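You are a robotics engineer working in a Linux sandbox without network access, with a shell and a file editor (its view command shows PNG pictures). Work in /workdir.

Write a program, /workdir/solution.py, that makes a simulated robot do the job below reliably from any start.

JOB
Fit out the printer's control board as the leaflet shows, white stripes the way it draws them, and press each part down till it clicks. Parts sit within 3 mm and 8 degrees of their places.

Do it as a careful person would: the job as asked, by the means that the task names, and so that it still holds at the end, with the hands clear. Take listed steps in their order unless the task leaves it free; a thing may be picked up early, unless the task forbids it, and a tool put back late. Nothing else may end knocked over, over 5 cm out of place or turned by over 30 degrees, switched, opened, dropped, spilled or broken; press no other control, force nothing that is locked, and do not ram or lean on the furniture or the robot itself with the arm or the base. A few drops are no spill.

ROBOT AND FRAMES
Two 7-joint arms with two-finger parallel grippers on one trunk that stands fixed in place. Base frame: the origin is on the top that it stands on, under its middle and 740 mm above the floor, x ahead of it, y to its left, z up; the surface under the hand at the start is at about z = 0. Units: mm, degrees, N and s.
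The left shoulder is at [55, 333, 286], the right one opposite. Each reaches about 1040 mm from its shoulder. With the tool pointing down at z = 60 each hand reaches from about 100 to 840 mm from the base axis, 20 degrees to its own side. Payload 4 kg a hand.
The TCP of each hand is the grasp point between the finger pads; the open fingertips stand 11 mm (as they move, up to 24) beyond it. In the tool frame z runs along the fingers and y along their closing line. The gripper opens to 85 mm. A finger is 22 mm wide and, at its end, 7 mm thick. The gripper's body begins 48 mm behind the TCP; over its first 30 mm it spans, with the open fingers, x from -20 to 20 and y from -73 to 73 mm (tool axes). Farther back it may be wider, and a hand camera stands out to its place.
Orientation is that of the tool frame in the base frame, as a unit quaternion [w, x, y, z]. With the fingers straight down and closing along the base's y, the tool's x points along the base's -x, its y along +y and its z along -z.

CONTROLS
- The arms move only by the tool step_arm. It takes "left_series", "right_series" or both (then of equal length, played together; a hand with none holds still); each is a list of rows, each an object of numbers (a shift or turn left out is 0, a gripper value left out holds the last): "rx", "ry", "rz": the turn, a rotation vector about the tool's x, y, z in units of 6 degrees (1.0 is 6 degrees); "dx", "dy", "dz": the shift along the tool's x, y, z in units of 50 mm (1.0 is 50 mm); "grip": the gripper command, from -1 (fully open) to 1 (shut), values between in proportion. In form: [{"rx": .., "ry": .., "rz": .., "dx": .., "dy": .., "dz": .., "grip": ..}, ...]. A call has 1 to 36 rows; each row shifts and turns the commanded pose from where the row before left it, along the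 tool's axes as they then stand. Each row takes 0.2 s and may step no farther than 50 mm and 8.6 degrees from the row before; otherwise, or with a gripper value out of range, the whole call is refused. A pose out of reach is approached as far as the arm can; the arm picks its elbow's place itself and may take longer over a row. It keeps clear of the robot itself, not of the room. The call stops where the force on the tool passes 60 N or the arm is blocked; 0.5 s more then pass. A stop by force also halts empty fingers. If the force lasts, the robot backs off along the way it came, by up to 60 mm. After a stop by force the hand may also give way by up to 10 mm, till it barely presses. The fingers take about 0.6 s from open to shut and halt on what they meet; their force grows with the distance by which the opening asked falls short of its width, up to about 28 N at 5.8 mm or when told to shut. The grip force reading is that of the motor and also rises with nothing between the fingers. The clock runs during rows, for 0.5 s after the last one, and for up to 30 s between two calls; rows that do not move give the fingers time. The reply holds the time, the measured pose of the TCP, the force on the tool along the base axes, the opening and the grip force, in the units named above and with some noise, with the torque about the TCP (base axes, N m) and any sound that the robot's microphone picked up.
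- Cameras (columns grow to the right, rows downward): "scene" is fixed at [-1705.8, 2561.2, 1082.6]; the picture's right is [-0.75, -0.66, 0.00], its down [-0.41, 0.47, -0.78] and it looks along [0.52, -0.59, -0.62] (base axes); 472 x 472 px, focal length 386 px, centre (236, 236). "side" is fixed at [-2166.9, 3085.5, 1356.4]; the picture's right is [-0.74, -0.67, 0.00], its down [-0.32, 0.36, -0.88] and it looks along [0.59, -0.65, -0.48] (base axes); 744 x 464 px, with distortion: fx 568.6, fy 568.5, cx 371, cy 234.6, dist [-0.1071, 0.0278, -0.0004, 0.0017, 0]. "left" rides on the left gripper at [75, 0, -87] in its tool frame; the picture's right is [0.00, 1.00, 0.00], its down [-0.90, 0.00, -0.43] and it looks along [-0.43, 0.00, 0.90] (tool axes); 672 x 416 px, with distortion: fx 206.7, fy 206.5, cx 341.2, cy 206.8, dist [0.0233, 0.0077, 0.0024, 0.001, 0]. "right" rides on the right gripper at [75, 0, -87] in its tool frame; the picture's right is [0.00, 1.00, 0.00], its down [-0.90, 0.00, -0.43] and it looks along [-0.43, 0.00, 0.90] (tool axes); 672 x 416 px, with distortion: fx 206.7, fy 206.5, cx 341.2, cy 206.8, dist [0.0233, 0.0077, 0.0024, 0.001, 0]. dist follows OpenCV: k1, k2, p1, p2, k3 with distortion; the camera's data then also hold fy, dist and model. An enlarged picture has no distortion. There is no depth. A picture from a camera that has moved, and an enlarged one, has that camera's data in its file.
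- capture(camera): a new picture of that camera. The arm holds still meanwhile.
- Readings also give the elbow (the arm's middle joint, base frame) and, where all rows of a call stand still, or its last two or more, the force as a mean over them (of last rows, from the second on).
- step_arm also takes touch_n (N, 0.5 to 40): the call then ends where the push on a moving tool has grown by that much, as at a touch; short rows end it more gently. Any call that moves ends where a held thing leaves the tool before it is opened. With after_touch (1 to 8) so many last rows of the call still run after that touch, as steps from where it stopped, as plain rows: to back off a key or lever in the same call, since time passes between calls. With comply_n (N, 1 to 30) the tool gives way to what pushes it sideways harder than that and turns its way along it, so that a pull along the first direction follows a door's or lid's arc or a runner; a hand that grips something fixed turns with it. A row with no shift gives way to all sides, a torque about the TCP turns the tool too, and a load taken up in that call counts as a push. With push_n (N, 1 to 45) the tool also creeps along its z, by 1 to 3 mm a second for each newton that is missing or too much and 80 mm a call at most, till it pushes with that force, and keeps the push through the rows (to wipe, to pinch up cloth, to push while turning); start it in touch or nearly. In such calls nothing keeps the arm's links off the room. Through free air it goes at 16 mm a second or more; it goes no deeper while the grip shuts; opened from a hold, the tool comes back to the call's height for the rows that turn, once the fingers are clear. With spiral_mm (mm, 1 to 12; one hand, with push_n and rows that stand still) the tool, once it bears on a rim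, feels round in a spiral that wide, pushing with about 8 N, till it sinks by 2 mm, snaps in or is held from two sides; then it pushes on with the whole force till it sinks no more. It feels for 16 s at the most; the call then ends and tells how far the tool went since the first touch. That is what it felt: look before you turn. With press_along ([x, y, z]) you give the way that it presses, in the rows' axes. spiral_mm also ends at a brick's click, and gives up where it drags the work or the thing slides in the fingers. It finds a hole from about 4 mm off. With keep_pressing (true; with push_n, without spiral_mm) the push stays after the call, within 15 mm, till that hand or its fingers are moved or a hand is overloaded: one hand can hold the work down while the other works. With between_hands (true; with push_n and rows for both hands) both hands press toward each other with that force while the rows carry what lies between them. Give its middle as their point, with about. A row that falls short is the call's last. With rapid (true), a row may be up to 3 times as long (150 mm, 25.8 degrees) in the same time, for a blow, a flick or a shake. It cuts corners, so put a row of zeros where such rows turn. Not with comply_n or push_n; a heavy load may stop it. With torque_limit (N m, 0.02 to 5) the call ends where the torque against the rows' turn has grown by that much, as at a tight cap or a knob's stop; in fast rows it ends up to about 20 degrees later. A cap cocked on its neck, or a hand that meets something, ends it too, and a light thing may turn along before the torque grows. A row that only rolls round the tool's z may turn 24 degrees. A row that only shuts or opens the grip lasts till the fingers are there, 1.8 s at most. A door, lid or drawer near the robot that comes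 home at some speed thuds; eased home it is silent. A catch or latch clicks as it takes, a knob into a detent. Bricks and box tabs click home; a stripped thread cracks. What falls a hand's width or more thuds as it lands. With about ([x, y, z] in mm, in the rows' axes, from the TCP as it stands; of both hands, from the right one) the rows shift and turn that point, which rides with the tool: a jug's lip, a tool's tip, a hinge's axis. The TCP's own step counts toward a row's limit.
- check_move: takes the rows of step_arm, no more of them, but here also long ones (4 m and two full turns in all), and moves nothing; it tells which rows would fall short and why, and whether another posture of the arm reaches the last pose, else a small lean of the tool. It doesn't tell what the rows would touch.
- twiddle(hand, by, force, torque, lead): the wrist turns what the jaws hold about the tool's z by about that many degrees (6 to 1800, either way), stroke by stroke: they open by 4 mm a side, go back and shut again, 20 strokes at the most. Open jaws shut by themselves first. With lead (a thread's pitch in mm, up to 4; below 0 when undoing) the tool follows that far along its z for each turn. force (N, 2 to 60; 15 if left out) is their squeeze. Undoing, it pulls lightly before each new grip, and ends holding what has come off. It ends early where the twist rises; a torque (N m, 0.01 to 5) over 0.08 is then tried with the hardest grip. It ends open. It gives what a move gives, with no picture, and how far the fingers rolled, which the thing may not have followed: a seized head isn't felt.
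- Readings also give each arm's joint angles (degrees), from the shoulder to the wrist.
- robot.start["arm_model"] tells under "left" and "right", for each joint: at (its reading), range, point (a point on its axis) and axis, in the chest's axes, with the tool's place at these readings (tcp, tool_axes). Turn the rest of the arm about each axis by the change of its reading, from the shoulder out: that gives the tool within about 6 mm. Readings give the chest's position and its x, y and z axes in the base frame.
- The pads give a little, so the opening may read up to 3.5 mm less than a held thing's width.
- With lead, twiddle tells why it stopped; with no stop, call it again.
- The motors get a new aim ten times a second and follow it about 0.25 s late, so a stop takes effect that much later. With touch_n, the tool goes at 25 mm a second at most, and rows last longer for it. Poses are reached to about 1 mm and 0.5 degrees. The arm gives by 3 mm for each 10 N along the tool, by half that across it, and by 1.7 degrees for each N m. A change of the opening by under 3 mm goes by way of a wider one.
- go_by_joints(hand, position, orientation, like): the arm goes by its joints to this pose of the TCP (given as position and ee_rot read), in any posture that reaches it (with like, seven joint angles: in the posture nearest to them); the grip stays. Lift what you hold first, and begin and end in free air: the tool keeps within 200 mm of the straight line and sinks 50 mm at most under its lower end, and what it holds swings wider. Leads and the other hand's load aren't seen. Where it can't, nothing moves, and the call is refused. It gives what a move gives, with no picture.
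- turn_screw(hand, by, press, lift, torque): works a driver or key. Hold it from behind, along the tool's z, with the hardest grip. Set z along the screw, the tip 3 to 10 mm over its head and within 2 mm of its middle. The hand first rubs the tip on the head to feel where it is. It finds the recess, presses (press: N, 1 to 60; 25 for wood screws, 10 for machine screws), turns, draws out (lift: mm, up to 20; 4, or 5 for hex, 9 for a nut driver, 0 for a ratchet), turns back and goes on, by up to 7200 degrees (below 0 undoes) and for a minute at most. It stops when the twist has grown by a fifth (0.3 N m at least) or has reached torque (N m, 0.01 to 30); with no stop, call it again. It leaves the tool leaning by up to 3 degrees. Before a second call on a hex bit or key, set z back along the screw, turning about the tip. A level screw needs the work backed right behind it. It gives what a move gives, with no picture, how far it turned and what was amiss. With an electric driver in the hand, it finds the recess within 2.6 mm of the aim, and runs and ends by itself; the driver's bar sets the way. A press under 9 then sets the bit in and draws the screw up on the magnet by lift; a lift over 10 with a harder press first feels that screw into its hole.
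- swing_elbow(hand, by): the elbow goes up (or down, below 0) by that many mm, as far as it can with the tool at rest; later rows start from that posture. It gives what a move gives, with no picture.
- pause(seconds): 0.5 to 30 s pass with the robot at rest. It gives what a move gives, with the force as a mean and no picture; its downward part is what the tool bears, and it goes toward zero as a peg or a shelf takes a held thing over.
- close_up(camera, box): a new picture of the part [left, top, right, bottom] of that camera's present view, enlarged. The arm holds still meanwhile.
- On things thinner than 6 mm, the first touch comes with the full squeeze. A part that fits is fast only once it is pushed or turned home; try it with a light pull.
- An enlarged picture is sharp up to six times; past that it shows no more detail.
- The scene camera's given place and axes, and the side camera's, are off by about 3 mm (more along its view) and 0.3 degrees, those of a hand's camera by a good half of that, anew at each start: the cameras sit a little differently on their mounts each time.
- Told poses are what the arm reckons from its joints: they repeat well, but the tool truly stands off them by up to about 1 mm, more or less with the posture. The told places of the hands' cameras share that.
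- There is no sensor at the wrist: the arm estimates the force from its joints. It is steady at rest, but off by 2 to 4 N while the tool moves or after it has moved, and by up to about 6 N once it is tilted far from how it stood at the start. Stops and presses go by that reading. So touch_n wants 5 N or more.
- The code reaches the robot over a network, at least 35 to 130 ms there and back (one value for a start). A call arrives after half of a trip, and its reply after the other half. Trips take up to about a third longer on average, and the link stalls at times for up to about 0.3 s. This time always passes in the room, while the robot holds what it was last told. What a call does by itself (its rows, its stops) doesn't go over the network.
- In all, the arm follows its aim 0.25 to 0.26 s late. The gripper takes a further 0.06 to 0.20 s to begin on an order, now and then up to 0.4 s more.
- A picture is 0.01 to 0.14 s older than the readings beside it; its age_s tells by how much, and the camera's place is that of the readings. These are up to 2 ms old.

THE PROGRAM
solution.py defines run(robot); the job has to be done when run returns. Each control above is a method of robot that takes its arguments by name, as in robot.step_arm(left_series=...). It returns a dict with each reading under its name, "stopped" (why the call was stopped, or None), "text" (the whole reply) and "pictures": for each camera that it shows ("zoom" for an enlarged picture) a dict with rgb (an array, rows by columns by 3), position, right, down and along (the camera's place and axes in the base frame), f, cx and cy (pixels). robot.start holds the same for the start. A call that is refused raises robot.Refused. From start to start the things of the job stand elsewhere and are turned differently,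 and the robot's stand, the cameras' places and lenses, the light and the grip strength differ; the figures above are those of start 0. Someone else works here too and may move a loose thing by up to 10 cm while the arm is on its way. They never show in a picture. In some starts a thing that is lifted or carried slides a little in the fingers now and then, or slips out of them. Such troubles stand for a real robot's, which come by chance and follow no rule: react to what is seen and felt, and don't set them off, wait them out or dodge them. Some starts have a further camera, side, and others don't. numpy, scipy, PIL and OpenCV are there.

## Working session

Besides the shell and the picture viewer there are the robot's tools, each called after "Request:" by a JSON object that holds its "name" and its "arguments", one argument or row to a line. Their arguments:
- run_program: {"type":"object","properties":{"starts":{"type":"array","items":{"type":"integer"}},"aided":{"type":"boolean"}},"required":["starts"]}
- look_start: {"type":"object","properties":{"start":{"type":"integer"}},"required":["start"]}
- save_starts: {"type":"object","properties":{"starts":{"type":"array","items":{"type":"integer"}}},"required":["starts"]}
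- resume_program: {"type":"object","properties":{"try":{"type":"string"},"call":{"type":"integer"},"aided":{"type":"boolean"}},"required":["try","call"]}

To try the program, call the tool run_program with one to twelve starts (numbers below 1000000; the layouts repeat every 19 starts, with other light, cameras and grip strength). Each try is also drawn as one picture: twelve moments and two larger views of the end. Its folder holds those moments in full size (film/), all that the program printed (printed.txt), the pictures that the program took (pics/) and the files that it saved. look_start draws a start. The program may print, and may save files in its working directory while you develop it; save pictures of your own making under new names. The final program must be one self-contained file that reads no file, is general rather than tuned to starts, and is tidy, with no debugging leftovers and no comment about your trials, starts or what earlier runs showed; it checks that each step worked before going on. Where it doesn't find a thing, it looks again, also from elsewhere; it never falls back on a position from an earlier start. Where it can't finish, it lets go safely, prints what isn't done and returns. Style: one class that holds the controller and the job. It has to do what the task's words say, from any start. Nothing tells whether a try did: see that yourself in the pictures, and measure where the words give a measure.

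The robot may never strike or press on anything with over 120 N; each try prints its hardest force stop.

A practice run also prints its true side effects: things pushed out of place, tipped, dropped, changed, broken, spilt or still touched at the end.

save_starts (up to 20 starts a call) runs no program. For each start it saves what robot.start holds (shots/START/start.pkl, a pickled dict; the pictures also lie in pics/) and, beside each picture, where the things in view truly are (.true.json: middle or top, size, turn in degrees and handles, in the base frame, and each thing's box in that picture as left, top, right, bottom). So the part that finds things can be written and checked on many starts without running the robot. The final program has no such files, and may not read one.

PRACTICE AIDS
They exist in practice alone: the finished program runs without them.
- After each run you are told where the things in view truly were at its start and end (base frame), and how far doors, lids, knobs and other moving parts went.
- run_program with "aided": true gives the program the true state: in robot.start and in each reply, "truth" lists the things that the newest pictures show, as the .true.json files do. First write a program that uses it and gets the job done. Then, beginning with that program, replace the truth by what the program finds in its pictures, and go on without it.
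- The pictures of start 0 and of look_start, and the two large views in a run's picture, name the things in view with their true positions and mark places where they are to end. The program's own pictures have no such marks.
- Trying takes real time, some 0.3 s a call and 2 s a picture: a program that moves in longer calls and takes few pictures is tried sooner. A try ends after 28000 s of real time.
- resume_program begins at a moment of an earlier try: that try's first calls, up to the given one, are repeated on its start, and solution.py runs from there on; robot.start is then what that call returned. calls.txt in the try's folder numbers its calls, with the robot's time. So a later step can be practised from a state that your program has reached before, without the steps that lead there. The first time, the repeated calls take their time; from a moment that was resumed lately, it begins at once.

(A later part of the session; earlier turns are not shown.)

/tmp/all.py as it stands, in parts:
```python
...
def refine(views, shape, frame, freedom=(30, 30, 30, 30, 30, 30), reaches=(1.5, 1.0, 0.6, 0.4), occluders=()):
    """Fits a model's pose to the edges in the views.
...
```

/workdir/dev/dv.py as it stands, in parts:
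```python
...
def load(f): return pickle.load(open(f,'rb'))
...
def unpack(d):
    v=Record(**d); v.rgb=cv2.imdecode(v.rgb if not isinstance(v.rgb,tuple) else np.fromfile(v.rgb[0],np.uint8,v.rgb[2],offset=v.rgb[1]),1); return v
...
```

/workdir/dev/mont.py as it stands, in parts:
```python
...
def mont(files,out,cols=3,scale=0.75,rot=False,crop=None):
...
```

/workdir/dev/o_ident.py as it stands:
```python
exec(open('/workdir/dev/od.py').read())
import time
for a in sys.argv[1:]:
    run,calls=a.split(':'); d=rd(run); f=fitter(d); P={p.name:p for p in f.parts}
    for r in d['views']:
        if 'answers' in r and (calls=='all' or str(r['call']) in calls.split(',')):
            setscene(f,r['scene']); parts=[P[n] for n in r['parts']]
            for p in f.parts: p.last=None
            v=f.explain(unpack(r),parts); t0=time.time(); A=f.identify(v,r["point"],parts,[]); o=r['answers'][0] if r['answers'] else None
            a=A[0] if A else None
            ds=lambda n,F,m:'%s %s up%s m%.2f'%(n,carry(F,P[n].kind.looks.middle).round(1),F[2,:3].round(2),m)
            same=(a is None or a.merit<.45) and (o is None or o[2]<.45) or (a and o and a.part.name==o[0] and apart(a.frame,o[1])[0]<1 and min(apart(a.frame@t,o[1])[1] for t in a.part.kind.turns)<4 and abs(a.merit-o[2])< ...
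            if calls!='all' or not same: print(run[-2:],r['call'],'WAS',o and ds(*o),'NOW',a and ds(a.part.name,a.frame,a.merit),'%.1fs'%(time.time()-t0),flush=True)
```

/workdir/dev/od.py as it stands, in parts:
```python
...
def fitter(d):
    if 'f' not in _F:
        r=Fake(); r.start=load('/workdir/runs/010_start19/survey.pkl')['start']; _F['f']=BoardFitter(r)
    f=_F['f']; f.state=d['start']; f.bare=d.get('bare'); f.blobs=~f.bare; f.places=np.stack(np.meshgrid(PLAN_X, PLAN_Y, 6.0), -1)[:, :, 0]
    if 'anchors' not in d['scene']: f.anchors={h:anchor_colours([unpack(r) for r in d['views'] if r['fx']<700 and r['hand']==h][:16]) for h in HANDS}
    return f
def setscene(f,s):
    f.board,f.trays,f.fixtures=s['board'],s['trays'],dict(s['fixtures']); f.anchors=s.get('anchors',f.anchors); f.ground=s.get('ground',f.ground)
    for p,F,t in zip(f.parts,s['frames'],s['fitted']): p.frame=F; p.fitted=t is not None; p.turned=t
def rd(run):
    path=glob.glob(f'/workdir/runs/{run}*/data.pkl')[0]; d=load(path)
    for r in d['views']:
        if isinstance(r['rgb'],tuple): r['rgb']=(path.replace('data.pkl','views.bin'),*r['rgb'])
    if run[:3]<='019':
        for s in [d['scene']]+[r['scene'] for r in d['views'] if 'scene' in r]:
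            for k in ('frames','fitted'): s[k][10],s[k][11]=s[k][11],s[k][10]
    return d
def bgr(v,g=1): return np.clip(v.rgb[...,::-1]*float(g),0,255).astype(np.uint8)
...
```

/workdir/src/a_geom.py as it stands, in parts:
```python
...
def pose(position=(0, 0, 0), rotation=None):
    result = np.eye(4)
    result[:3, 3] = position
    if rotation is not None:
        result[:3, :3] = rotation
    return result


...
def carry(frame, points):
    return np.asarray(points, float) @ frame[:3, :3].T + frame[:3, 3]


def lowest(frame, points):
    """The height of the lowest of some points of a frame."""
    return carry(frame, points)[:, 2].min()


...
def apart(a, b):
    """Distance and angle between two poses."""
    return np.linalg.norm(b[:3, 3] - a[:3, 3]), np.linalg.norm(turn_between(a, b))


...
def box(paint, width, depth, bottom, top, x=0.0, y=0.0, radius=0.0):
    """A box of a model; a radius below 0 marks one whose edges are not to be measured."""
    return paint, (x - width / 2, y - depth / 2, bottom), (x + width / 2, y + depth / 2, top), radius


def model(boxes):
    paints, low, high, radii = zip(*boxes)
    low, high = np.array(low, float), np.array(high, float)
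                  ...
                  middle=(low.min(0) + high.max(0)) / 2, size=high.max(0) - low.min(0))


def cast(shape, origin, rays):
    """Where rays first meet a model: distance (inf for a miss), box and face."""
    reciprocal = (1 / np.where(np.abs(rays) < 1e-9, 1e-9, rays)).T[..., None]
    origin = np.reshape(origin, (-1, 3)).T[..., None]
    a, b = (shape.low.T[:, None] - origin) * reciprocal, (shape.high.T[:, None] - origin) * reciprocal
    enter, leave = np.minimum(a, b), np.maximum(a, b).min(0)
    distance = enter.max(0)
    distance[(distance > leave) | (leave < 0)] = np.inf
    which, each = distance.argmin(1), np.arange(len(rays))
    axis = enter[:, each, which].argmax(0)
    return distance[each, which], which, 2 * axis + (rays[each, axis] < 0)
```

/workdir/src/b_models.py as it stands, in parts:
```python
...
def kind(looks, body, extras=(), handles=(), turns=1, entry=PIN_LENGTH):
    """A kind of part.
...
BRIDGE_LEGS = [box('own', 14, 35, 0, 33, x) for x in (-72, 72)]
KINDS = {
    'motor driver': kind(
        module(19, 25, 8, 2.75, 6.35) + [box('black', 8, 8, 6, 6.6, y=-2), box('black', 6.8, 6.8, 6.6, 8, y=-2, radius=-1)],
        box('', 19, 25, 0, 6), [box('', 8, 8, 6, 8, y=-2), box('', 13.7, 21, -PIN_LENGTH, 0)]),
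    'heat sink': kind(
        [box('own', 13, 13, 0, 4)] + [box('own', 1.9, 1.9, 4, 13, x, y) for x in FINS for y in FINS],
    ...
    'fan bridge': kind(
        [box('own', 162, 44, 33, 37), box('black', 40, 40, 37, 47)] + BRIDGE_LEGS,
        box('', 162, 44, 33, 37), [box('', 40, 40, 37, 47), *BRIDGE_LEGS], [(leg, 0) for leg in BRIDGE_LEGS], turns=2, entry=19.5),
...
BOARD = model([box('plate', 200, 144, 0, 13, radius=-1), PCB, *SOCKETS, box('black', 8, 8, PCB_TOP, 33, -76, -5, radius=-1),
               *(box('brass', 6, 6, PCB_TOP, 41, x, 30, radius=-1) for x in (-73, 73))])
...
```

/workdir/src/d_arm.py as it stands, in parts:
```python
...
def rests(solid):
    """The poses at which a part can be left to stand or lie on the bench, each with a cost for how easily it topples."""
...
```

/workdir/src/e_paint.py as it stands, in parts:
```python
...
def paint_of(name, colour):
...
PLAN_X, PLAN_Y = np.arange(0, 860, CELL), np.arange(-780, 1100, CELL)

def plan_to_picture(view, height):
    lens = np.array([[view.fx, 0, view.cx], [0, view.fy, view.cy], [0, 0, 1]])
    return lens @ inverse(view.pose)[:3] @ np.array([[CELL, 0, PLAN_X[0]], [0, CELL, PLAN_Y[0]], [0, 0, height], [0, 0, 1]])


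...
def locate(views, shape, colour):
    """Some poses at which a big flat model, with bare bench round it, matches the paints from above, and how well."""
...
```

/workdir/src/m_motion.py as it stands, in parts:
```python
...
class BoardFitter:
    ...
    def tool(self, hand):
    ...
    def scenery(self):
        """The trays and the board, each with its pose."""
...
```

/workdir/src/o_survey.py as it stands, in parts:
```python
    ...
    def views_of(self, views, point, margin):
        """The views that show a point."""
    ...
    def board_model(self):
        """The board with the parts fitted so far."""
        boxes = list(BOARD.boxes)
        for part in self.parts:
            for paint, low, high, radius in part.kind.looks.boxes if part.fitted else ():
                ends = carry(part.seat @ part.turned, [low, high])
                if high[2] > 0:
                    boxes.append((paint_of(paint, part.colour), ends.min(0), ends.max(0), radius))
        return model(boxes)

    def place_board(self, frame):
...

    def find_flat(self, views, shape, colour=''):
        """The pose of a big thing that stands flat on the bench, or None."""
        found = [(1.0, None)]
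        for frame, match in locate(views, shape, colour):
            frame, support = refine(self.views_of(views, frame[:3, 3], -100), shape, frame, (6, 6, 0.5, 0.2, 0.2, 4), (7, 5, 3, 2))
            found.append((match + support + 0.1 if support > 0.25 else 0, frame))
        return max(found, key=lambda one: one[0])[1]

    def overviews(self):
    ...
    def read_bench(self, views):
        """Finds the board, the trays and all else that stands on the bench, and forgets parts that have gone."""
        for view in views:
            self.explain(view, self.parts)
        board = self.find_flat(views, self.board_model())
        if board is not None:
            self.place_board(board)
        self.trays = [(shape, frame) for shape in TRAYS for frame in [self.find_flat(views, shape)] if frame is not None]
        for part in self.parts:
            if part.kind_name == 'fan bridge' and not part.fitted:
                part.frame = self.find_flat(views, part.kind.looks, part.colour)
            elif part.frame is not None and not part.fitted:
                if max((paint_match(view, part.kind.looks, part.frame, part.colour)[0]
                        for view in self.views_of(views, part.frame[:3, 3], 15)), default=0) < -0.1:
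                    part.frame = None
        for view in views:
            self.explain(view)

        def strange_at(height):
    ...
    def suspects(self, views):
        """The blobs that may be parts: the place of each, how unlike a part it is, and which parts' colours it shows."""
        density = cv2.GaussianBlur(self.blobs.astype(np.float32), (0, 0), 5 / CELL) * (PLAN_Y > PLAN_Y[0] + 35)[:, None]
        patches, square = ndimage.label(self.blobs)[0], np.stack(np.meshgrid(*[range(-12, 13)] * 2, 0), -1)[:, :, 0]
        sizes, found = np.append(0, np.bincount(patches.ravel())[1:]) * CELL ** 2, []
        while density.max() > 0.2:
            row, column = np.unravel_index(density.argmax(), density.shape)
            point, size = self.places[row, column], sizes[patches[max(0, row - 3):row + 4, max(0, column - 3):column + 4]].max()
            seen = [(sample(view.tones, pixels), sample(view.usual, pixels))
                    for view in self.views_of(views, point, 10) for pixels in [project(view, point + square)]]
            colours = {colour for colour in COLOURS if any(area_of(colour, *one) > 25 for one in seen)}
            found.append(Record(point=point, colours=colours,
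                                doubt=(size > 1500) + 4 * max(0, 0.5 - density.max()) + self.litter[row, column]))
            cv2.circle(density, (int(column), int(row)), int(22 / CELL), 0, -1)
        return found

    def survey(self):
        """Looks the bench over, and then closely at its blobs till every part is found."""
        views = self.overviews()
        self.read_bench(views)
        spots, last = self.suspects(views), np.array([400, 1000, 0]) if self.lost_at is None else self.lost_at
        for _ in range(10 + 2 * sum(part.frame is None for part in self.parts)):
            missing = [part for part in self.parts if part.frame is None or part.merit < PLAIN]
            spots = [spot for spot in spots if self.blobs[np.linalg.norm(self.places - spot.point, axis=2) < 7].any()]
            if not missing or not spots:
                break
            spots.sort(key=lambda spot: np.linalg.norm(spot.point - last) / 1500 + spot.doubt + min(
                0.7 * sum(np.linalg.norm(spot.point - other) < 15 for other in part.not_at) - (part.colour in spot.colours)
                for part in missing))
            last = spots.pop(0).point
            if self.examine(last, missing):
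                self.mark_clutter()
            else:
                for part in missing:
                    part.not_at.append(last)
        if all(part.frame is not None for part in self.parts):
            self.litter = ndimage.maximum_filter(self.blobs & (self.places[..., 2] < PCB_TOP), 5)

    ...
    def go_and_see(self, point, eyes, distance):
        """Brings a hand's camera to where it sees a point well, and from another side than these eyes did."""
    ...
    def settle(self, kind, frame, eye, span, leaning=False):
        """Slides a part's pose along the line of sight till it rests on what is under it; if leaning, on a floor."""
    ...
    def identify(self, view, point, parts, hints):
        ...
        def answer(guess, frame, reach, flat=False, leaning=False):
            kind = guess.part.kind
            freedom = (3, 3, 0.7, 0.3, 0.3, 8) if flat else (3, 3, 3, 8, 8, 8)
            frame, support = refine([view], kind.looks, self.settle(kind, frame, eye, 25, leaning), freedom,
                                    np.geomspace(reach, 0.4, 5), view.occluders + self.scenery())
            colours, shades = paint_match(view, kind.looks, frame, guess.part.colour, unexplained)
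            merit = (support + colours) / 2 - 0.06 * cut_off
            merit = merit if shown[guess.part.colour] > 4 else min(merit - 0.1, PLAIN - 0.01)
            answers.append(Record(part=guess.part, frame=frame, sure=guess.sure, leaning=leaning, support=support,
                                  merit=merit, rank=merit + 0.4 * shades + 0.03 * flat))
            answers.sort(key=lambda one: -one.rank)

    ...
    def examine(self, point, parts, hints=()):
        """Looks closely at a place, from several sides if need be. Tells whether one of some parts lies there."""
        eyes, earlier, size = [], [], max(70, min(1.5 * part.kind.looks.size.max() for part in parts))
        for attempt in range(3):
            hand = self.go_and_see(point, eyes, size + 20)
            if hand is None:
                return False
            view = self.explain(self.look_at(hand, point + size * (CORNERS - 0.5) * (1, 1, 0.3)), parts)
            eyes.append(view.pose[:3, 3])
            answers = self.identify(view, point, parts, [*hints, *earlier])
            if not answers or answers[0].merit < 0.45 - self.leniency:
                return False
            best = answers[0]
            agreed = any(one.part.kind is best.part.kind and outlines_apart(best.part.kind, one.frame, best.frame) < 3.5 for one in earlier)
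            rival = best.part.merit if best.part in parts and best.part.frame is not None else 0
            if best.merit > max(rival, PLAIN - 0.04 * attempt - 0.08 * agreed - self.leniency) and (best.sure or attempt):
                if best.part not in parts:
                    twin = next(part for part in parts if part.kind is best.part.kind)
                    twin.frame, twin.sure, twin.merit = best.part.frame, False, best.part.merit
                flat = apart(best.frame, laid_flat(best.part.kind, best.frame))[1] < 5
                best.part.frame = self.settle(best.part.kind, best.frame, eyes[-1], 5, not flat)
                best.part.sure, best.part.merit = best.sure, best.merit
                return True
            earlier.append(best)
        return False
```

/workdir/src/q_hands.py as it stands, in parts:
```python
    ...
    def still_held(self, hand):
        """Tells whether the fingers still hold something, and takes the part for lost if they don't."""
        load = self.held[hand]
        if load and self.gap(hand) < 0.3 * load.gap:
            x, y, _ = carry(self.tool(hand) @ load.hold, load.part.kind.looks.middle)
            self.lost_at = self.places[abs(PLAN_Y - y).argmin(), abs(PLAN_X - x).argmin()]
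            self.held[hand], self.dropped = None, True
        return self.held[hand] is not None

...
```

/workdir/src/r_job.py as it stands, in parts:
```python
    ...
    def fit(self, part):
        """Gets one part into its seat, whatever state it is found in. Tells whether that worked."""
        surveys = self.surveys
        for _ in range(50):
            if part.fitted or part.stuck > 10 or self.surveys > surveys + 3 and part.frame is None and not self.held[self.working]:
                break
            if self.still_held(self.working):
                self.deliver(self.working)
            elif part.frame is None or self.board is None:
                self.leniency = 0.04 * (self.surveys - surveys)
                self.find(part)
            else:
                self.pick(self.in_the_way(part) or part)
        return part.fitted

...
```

View /workdir/pics/m.png

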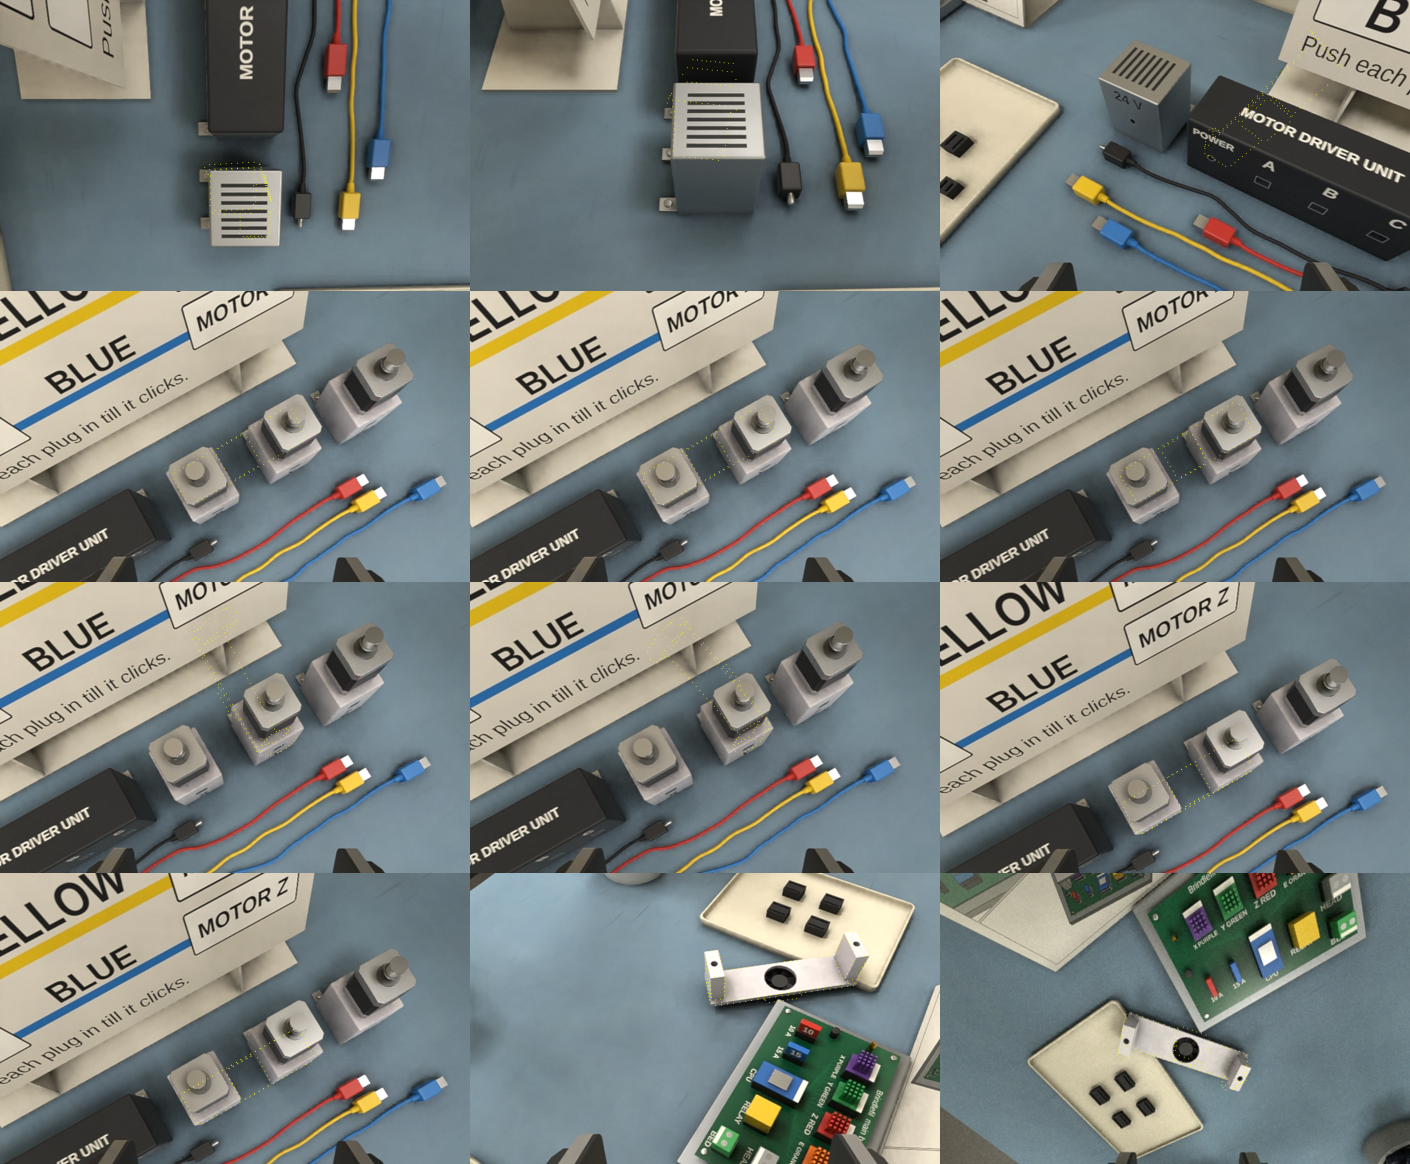

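```bash
cd /workdir; sed -n '385,412p;458,480p' runs/025_start99/log.txt | cut -c1-150; python3 - <<'E'
import sys
sys.argv=['x']
exec(open('/workdir/dev/od.py').read())
d=rd('025_start99'); ims=[]
for r in d['views']:
    if r['call'] in (831,1015,1017,1018,1019,1020,1021,838,839,840): print(r['call'],r.get('part')); ims.append(bgr(unpack(r)))
mont(ims[:4],'pics/m.png',2,1)
E
```

```text
735|1313|1999 ===== pale fan bridge pale fan bridge c[553.2 424.   23.3] up[ 0. -0.  1.] yaw51
735|1313|2000 plan pale fan bridge left w44 lean0 c2.0 cost 2.0 SEAT
740|1324|2012 sight d[ 1.6 -1.2  0.4] [0.  0.  0.1] f0.98 c0.99
742|1326|2015 sight d[ 0.1 -0.3 -0.2] [-0.  0. -0.] f0.95 c0.99
743|1328|2017 slide True z53.8 err[ 0.2 -0.  -0.3] F[ 0. -0.  1.] 
744|1330|2019 set_gap gap 44.1 force 44 F[-0.9  0.6  0.1]
747|1332|2023 hold True [ 0.  0. -0.] [0.  0.1 0.1] f0.94  
747|1332|2024 plan pale fan bridge left w44 lean0 c2.0 cost 2.0 SEAT
749|1339|2032 TESTDROP pale fan bridge [-75. -40.  69.]
752|1343|2034 set_gap gap 0.0 force 35 F[-0.7 -0.4 -1. ]
755|1346|2037 identify [378. 178.  30.] nothing
755|1346|2037 travel FAILED left [340. 855. 430.] z[ 0.  0. -1.] x[-0. -1.  0.] from [ 41.   9.  -2. 101.  13.  73.  72.]
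801|1424|2122 identify right [ 450. -374.    6.] pale fan bridge c[ 438.6 -331.7    4.4] up[ 0.92  0.17 -0.35] yaw-63 m 0.52 s 0.35 | other None | alt
803|1428|2126 identify right [ 450. -374.    6.] pale fan bridge c[ 447.4 -398.7   27.4] up[ 0.54 -0.02  0.84] yaw85 m 0.62 s 0.42 | other None | alt 
808|1444|2137 identify right [ 450. -374.    6.] pale fan bridge c[ 517.3 -434.4    7. ] up[-0.78 -0.58  0.24] yaw136 m 0.35 s 0.19 | other None | alt
812|1455|2148 identify [ 462. -716.    6.] nothing
814|1460|2155 identify right [ 480. -730.    6.] pale fan bridge c[ 460.4 -724.3    2.8] up[-0.13 -0.23  0.96] yaw89 m 0.50 s 0.41 | other None | alt 
816|1462|2158 identify right [ 480. -730.    6.] pale fan bridge c[ 460.9 -724.3    3.3] up[-0.12 -0.25  0.96] yaw89 m 0.52 s 0.44 | other None | alt 
818|1464|2161 identify right [ 480. -730.    6.] pale fan bridge c[ 460.4 -733.7    5. ] up[-0.24 -0.27  0.93] yaw88 m 0.46 s 0.39 | other None | alt 
820|1466|2166 identify right [ 460. -740.    6.] pale fan bridge c[ 492.3 -775.3   22.1] up[-0.44  0.44 -0.78] yaw-175 m 0.46 s 0.30 | other None | al
822|1468|2169 identify right [ 460. -740.    6.] pale fan bridge c[ 494.1 -771.7   22.5] up[-0.37 -0.8  -0.48] yaw-161 m 0.45 s 0.22 | other None | al
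824|1470|2173 identify right [ 500. -740.    6.] pale fan bridge c[ 433.7 -720.8   -2.5] up[-0.02  0.01  1.  ] yaw90 m 0.56 s 0.54 | other None | alt 
826|1472|2176 identify right [ 500. -740.    6.] pale fan bridge c[ 436.3 -721.4   -1.9] up[0.05 0.19 0.98] yaw-90 m 0.45 s 0.32 | other None | alt 0.
828|1474|2179 identify [ 498. -716.    6.] nothing
831|1482|2189 identify right [288. 168.   6.] pale fan bridge c[335.1 226.6  25.6] up[-0.03 -0.01 -1.  ] yaw-141 m 0.84 s 0.86 | other None | alt 0.63
831|1482|2189 survey missing [] (152s)
831|1482|2190 plan pale fan bridge left w44 lean135 c4.6 cost 30.0 STAGE pale fan bridge c[ 208. -332.   81.] up[-1.  0.  0.] yaw-90
838|1498|2204 sight d[3.1 1.  0.4] [-0.7  2.   0.8] f0.18 c0.60
1012|1872|2575 sight d[ 0.4  2.  -0.5] [-2.9 -0.7  1.8] f0.22 c0.69
1015|1876|2579 identify left [329. 218.   3.] pale fan bridge c[335.5 225.9  27.5] up[-0.  0. -1.] yaw41 m 0.83 s 0.91 | other None | alt 0.71
1015|1876|2579 look_again pale fan bridge True
1015|1876|2580 plan pale fan bridge right w44 lean-135 c4.7 cost 30.7 STAGE pale fan bridge c[ 208. -428.   81.] up[-1.  0.  0.] yaw90
1022|1898|2593 sight d[-1.   0.7 -0. ] [0.  0.  0.2] f0.71 c0.83
1024|1900|2595 sight d[-0.2 -0.  -0. ] [ 0.  -0.   0.1] f0.72 c0.80
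1025|1902|2596 slide True z31.8 err[0.3 0.5 0.2] F[-2. -1. -1.] 
1026|1903|2597 set_gap gap 44.1 force 44 F[-2.3 -3.1 -1.8]
1029|1906|2602 hold True [0. 0. 0.] [-0.   0.   0.1] f0.73  
1029|1906|2603 plan pale fan bridge right w44 lean-135 c4.7 cost 28.7 STAGE pale fan bridge c[ 208. -428.   81.] up[-1.  0.  0.] yaw90
1032|1921|2618 hold True [-0.  -0.   0.1] [ 0.  -0.1 -0. ] f0.61  
1034|1926|2621    ! step_arm stopped in row 4 (right hand): the force on the tool changed by as much as was asked; the commanded pose now lies on the 
1034|1927|2621 slide False z81.9 err[ 0.3 -0.1  5.4] F[-2. -2. -1.] stopped in row 4 (right hand): the force on the tool changed by as much as was ask
1035|1928|2622 slide True z87.3 err[0.  0.2 0. ] F[-2. -2. -1.] 
1039|1931|2625 sight d[-0.1  4.5  0.2] [0.  0.1 0. ] f0.80 c0.39
1039|1931|2625 plan pale fan bridge left w44 lean-30 c2.1 cost 4.7 SEAT
1046|1949|2635 sight d[ 1.4  0.4 -0.2] [-0.  -0.  -0.9] f0.62 c0.89
1048|1951|2638 sight d[ 0.8 -0.1  0.1] [0.  0.1 0.8] f0.61 c0.87
1049|1953|2639 slide True z89.1 err[-0.6 -0.3  0.1] F[-3.  1. -1.] 
1050|1955|2641 set_gap gap 44.1 force 44 F[-2.2 -0.2 -1.1]
1053|1957|2645 hold True [ 0.  -0.   0.1] [-0.1  0.1 -0.1] f0.80  
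1053|1957|2645 plan pale fan bridge left w44 lean-30 c2.1 cost 2.6 SEAT
1056|1965|2654 board True [1.4 0.8 0.1] yaw 0.26 z0.5 s0.60
831 None
838 pale fan bridge
1015 None
```

View /workdir/pics/m.png

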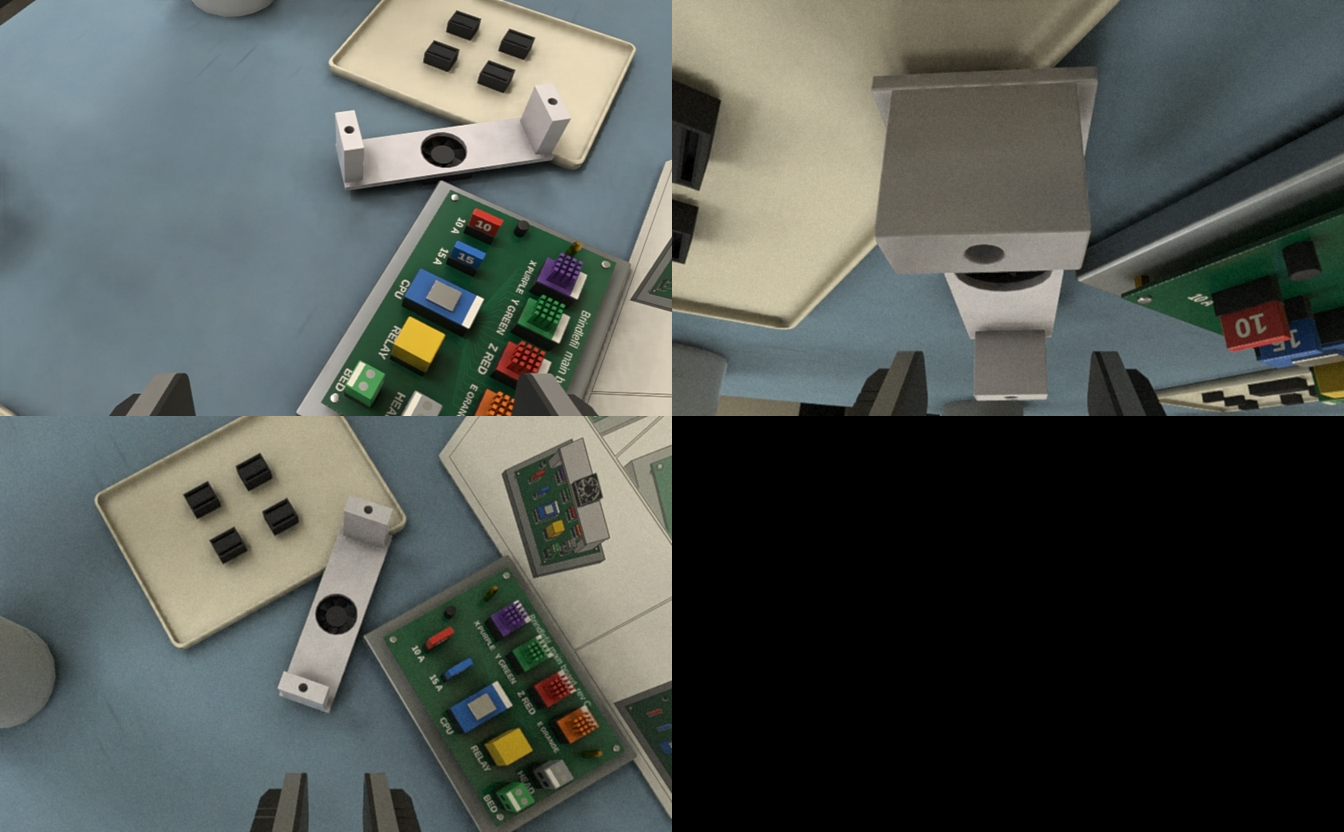

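```bash
cd /workdir; sed -n '/^def rests/,/^def /p' src/d_arm.py; sed -n '/^def grasps/,/^def /p' src/d_arm.py; python3 - <<'E'
import sys
sys.argv=['x']
exec(open('/workdir/dev/od.py').read())
k=KINDS['fan bridge']
for r,w in rests(k.solid): print(r[2].round(2),w)
E
```

```text
def rests(solid):
    """The poses at which a part can be left to stand or lie on the bench, each with a cost for how easily it topples."""
    found = []
    for rotation in [np.eye(3)] + [turn(axis, 90) for axis in (X, -X, Y, -Y)]:
        corners = (solid.corners - solid.middle) @ rotation.T
        feet = corners[corners[:, 2] < corners[:, 2].min() + 0.03 * solid.size.max()]
        slimness = np.ptp(corners[:, 2]) / np.ptp(feet[:, :2], axis=0).min()
        if slimness < 5:
            found.append((pose(-rotation @ solid.middle - feet[:, 2].min() * Z, rotation), slimness ** 2 / 12 + (np.ptp(corners[:, 2]) / 48) ** 2))
    return found
def grasps(kind):
    """The ways to hold a part: tool poses in its frame, widths, costs, and whether it can be fitted in that hold."""
    places = [(kind.body, axis) for axis in np.flatnonzero(kind.body.size[:2] < 60)]
    places += [(model([handle]), axis) for handle, axis in kind.handles]
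    found = []
    for body, axis in places:
        ways, width = list(pinches(body, axis)), body.size[axis]
        room = clearance(solids(hand_model(width, PLAY), [tool for tool, _ in ways], 0.0), solids(kind.solid, pose(), 0.0), 1.0)
        found += [(tool, width, cost + 5 * (body is not kind.body), body is kind.body)
                  for (tool, cost), free in zip(ways, room) if free > -0.1]
    return Record(**{name: np.array(column) for name, column in zip(('tools', 'widths', 'costs', 'fitting'), zip(*found))})


def rests(solid):
[0. 0. 1. 0.] 1.1090394699546484
[ 0.  1.  0. 22.] 0.9133123333838817
[ 0. -1.  0. 22.] 0.9133123333838817
[-1.  0.  0. 81.] 12.988141435355015
[ 1.  0.  0. 81.] 12.988141435355015
```

```bash
cd /workdir; python3 - <<'E'
def rep(p,*pairs):
    s=open(p).read()
    for a,b in pairs:
        assert s.count(a)==1,(p,a,s.count(a))
        s=s.replace(a,b)
    open(p,'w').write(s)
rep('src/a_geom.py',('''def cast(shape''','''def boxes_at(shape, frame):
    """The boxes of a model that stands at a pose, square to the axes."""
    return [(paint, ends.min(0), ends.max(0), radius) for paint, *corners, radius in shape.boxes for ends in [carry(frame, corners)]]


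def cast(shape'''))
rep('src/b_models.py',("box('black', 40, 40, 37, 47)] + BRIDGE_LEGS,","box('black', 40, 40, 37, 47), box('black', 30, 30, 32.9, 33, radius=-1)] + BRIDGE_LEGS,"))
rep('src/e_paint.py',('''def plan_to_picture(''','''def cell_of(point):
    return abs(PLAN_Y - point[1]).argmin(), abs(PLAN_X - point[0]).argmin()


def plan_to_picture('''))
rep('src/q_hands.py',('''            x, y, _ = carry(self.tool(hand) @ load.hold, load.part.kind.looks.middle)
            self.lost_at = self.places[abs(PLAN_Y - y).argmin(), abs(PLAN_X - x).argmin()]
''','''            self.lost_at = self.places[cell_of(carry(self.tool(hand) @ load.hold, load.part.kind.looks.middle))]
'''))
rep('src/o_survey.py',('''        boxes = list(BOARD.boxes)
        for part in self.parts:
            for paint, low, high, radius in part.kind.looks.boxes if part.fitted else ():
                ends = carry(part.seat @ part.turned, [low, high])
                if high[2] > 0:
                    boxes.append((paint_of(paint, part.colour), ends.min(0), ends.max(0), radius))
        return model(boxes)
''','''        return model(BOARD.boxes + [(paint_of(paint, part.colour), low, high, radius) for part in self.parts if part.fitted
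                                    for paint, low, high, radius in boxes_at(part.kind.looks, part.seat @ part.turned)
                                    if high[2] > part.seat[2, 3] + 0.01])
'''),('''    def find_flat(self, views, shape, colour=''):
        """The pose of a big thing that stands flat on the bench, or None."""
        found = [(1.0, None)]
        for frame, match in locate(views, shape, colour):
            frame, support = refine(self.views_of(views, frame[:3, 3], -100), shape, frame, (6, 6, 0.5, 0.2, 0.2, 4), (7, 5, 3, 2))
            found.append((match + support + 0.1 if support > 0.25 else 0, frame))
        return max(found, key=lambda one: one[0])[1]
''','''    def find_flat(self, views, shape, colour='', rolls=(0,)):
        """The pose of a big thing that lies flat on the bench, rolled about its x by one of some angles; else None."""
        found = [(1.0, None)]
        for rotation in (turn(X, roll) for roll in rolls):
            rest = pose(-rotation @ shape.middle + (abs(rotation[2]) @ shape.size / 2) * Z, rotation)
            for frame, match in locate(views, model(boxes_at(shape, rest)), colour):
                frame, support = refine(self.views_of(views, frame[:3, 3], -100), shape, frame @ rest,
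                                        (6, 6, 0.5, 0.2, 0.2, 4), (7, 5, 3, 2))
                found.append((match + support + 0.1 if support > 0.25 else 0, frame))
        return max(found, key=lambda one: one[0])[1]
'''),("part.frame = self.find_flat(views, part.kind.looks, part.colour)","part.frame = self.find_flat(views, part.kind.looks, part.colour, (0, 90, 180))"),
('''            found.append(Record(point=point, colours=colours,
                                doubt=(size > 1500) + 4 * max(0, 0.5 - density.max()) + self.litter[row, column]))
''','''            found.append(Record(point=point, colours=colours, big=size > 1500,
                                doubt=4 * max(0, 0.5 - density.max()) + 1.5 * self.litter[row, column]))
'''),('''        """The blobs that may be parts: the place of each, how unlike a part it is, and which parts' colours it shows."""''',
'''        """The blobs that may be parts: the place of each, the parts' colours that it shows, its size and the doubt in it."""'''),
('''                0.7 * sum(np.linalg.norm(spot.point - other) < 15 for other in part.not_at) - (part.colour in spot.colours)
                for part in missing))
''','''                0.7 * sum(np.linalg.norm(spot.point - other) < 15 for other in part.not_at) - (part.colour in spot.colours)
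                + (spot.big != (part.kind_name == 'fan bridge')) for part in missing))
'''),
('''            frame, support = refine([view], kind.looks, self.settle(kind, frame, eye, 25, leaning), freedom,
                                    np.geomspace(reach, 0.4, 5), view.occluders + self.scenery())
''','''            frame = self.settle(kind, frame, eye, max(25, 0.35 * kind.looks.size.max()), leaning)
            frame, support = refine([view], kind.looks, frame, freedom, np.geomspace(reach, 0.4, 5), view.occluders + self.scenery())
'''),
("            merit = (support + colours) / 2 - 0.06 * cut_off\n","            merit = (support + colours) / 2 - 0.06 * cut_off - 0.2 * (lowest(frame, kind.solid.corners) < -7)\n"),
('''        for attempt in range(3):
            hand = self.go_and_see(point, eyes, size + 20)''','''        ease = 0 if self.litter[cell_of(point)] else self.leniency
        for attempt in range(3):
            hand = self.go_and_see(point, eyes, size + 20)'''),
("answers[0].merit < 0.45 - self.leniency:","answers[0].merit < 0.45 - ease:"),
("PLAIN - 0.04 * attempt - 0.08 * agreed - self.leniency)","PLAIN - 0.04 * attempt - ease * (1 + agreed))"))
rep('src/r_job.py',("                self.leniency = 0.04 * (self.surveys - surveys)\n",""),
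('''                break
            if self.still_held(self.working):''','''                break
            self.leniency = 0.04 + 0.02 * (self.surveys - surveys)
            if self.still_held(self.working):'''))
E
python3 dev/o_ident.py 025_start99:801,803,814,824,831,842,844,850,852,854,856,858,908,910,915,924,928,930,974,976,981,983,985,987,993,1015 | sed 's/pale fan bridge//g'
cat > dev/o_read.py <<'E'
exec(open('/workdir/dev/od.py').read())
def surveys(d):
    cur=[]; 
    for r in d['views']:
        if 600<r['fx']<660 and 'part' not in r and 'point' not in r and 'board' not in r and r['tool'][2,3]>300: cur.append(r)
        elif len(cur)>20: yield cur,r; cur=[]
        elif 'scene' in r: cur=[]
if __name__=='__main__':
  for run in sys.argv[1:]:
    d=rd(run); f=fitter(d)
    for n,(V,nxt) in enumerate(surveys(d)):
        if 'scene' not in nxt: continue
        setscene(f,nxt['scene']); B=f.board; t0=time.time(); b0=f.parts[-1].frame
        if n==0: f.board=None; f.trays=[]
        V=[unpack(r) for r in V]; f.read_bench(V); S=f.suspects(V); b=f.parts[-1].frame
        print(run[-2:],nxt['call'],len(V),'board d',np.round(apart(B,f.board),2),'bridge',b0 is not None and (b0[:3,3].round(),b0[2,:3].round(1)),b is not None and (b[:3,3].round(),b[2,:3].round(1)),len(S),'coloured',sum(bool(s.colours-{'grey','pale'}) for s in S),'%.0fs'%(time.time()-t0),flush=True)
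E
python3 dev/o_read.py 025_start99
```

```text
99 801 WAS  [ 438.6 -331.7    4.4] up[ 0.92  0.17 -0.35] m0.52 NOW  [ 438.6 -331.7    4.4] up[ 0.92  0.17 -0.35] m0.32 0.3s
99 803 WAS  [ 447.4 -398.7   27.4] up[ 0.54 -0.02  0.84] m0.62 NOW  [ 444.5 -369.4   58.5] up[-0.46 -0.13  0.88] m0.43 0.3s
99 814 WAS  [ 460.4 -724.3    2.8] up[-0.13 -0.23  0.96] m0.50 NOW  [ 450.  -720.4   52. ] up[-0.36 -0.22  0.91] m0.52 0.5s
99 824 WAS  [ 433.7 -720.8   -2.5] up[-0.02  0.01  1.  ] m0.56 NOW  [ 431.8 -720.8   28.1] up[ 0.11 -0.06  0.99] m0.55 0.8s
99 831 WAS  [335.1 226.6  25.6] up[-0.03 -0.01 -1.  ] m0.84 NOW  [335.  215.2  35.6] up[ 0.05  0.05 -1.  ] m0.60 0.7s
99 842 WAS  [337.5 226.2  37.3] up[0.11 0.84 0.54] m0.64 NOW  [335.5 226.2  27.9] up[-0.  0. -1.] m0.80 1.0s
99 844 WAS  [336.8 228.6   5.1] up[ 0. -0.  1.] m0.71 NOW  [336.7 228.6  28. ] up[-0. -0. -1.] m0.82 0.8s
99 850 WAS  [331.6 223.3   6.2] up[ 0. -0.  1.] m0.70 NOW  [337.6 228.3  28. ] up[ 0. -0. -1.] m0.86 1.0s
99 852 WAS  [327.2 236.  -17.5] up[0.05 0.25 0.97] m0.76 NOW  [335.5 225.8  28.2] up[ 0. -0. -1.] m0.67 0.7s
99 854 WAS  [327.2 240.3 -16.7] up[ 0.03 -0.54  0.84] m0.71 NOW  [335.9 228.7  25.2] up[-0.02  0.02 -1.  ] m0.71 0.7s
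99 856 WAS  [337.4 228.5   4.7] up[-0.  0.  1.] m0.65 NOW  [341.4 231.9  26.9] up[-0.05  0.02 -1.  ] m0.68 0.7s
99 858 WAS  [348.6 225.4 -16.5] up[0.05 0.39 0.92] m0.63 NOW  [335.7 229.6  26.2] up[-0.05 -0.02 -1.  ] m0.81 0.7s
99 908 WAS  [337.8 225.9  36.7] up[0.11 0.84 0.54] m0.62 NOW  [337.4 226.6  27.7] up[-0.  0. -1.] m0.70 0.7s
99 910 WAS  [333.5 225.5  25.4] up[0.14 0.79 0.59] m0.65 NOW  [332.8 228.8  27.7] up[ 0.  0. -1.] m0.79 1.0s
99 915 WAS  [340.2 234.5  26.4] up[ 0.05  0.05 -1.  ] m0.75 NOW  [340.1 234.2  25.7] up[-0.05 -0.05 -1.  ] m0.78 0.8s
99 924 WAS  [329.5 222.3   3.3] up[-0.  0.  1.] m0.65 NOW  [335.  226.8  27.4] up[-0.  0. -1.] m0.91 1.2s
99 928 WAS  [338.8 235.5  27.4] up[-0. -0. -1.] m0.62 NOW  [338.8 235.6  27.5] up[ 0.  0. -1.] m0.65 1.4s
99 930 WAS  [339.6 236.2  27.5] up[ 0.  0. -1.] m0.61 NOW  [339.6 236.1  27.5] up[ 0.  0. -1.] m0.64 1.2s
99 974 WAS  [324.5 227.8   8.3] up[-0.15  0.77  0.62] m0.69 NOW  [336.3 225.   29. ] up[-0.01  0.   -1.  ] m0.73 1.5s
99 976 WAS  [334.3 229.8   4.1] up[-0. -0.  1.] m0.58 NOW  [332.9 229.8  29.7] up[-0.01  0.03 -1.  ] m0.76 1.0s
99 981 WAS  [329.4 218.2   2.5] up[ 0.27 -0.   -0.96] m0.72 NOW  [338.2 233.1  27.6] up[-0. -0. -1.] m0.81 1.1s
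99 983 WAS  [335.5 217.1  12.4] up[ 0.13  0.03 -0.99] m0.71 NOW  [336.2 232.6  26.7] up[-0.02 -0.   -1.  ] m0.85 1.1s
99 985 WAS  [352.6 237.4  -6.4] up[-0.88  0.21  0.43] m0.53 NOW  [346.6 238.9  27.7] up[-0. -0. -1.] m0.66 1.0s
99 987 WAS  [333.6 224.1   4.6] up[0. 0. 1.] m0.71 NOW  [336.4 226.8  27. ] up[-0.05  0.01 -1.  ] m0.87 1.0s
99 993 WAS  [ 519.4 -704.8   36.6] up[-0.13 -0.62 -0.77] m0.53 NOW  [ 494.1 -708.7   56.6] up[ 0.46  0.46 -0.76] m0.47 0.5s
99 1015 WAS  [335.5 225.9  27.5] up[-0.  0. -1.] m0.83 NOW  [331.5 222.5  27.5] up[-0. -0. -1.] m0.74 1.0s
99 51 32 board d [0. 0.] bridge (array([554., 424.,  -0.]), array([ 0., -0.,  1.])) (array([554., 424.,  -0.]), array([ 0., -0.,  1.])) 68 coloured 59 22s
99 274 32 board d [0. 0.] bridge (array([553., 424.,  -0.]), array([0., 0., 1.])) (array([553., 424.,  -0.]), array([0., 0., 1.])) 60 coloured 37 28s
99 360 32 board d [0. 0.] bridge (array([555., 422.,  -0.]), array([0., 0., 1.])) (array([555., 422.,  -0.]), array([0., 0., 1.])) 55 coloured 45 24s
99 494 32 board d [0. 0.] bridge (array([553., 424.,  -0.]), array([ 0., -0.,  1.])) (array([553., 424.,  -0.]), array([ 0., -0.,  1.])) 54 coloured 45 27s
99 801 32 board d [0. 0.] bridge False (array([336., 225.,  47.]), array([-0.,  0., -1.])) 59 coloured 36 29s
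99 905 32 board d [0. 0.] bridge (array([339., 230.,  -0.]), array([ 0., -0.,  1.])) (array([336., 227.,  47.]), array([ 0., -0., -1.])) 53 coloured 44 27s
99 974 32 board d [0. 0.] bridge False (array([337., 226.,  47.]), array([ 0., -0., -1.])) 55 coloured 45 30s
```

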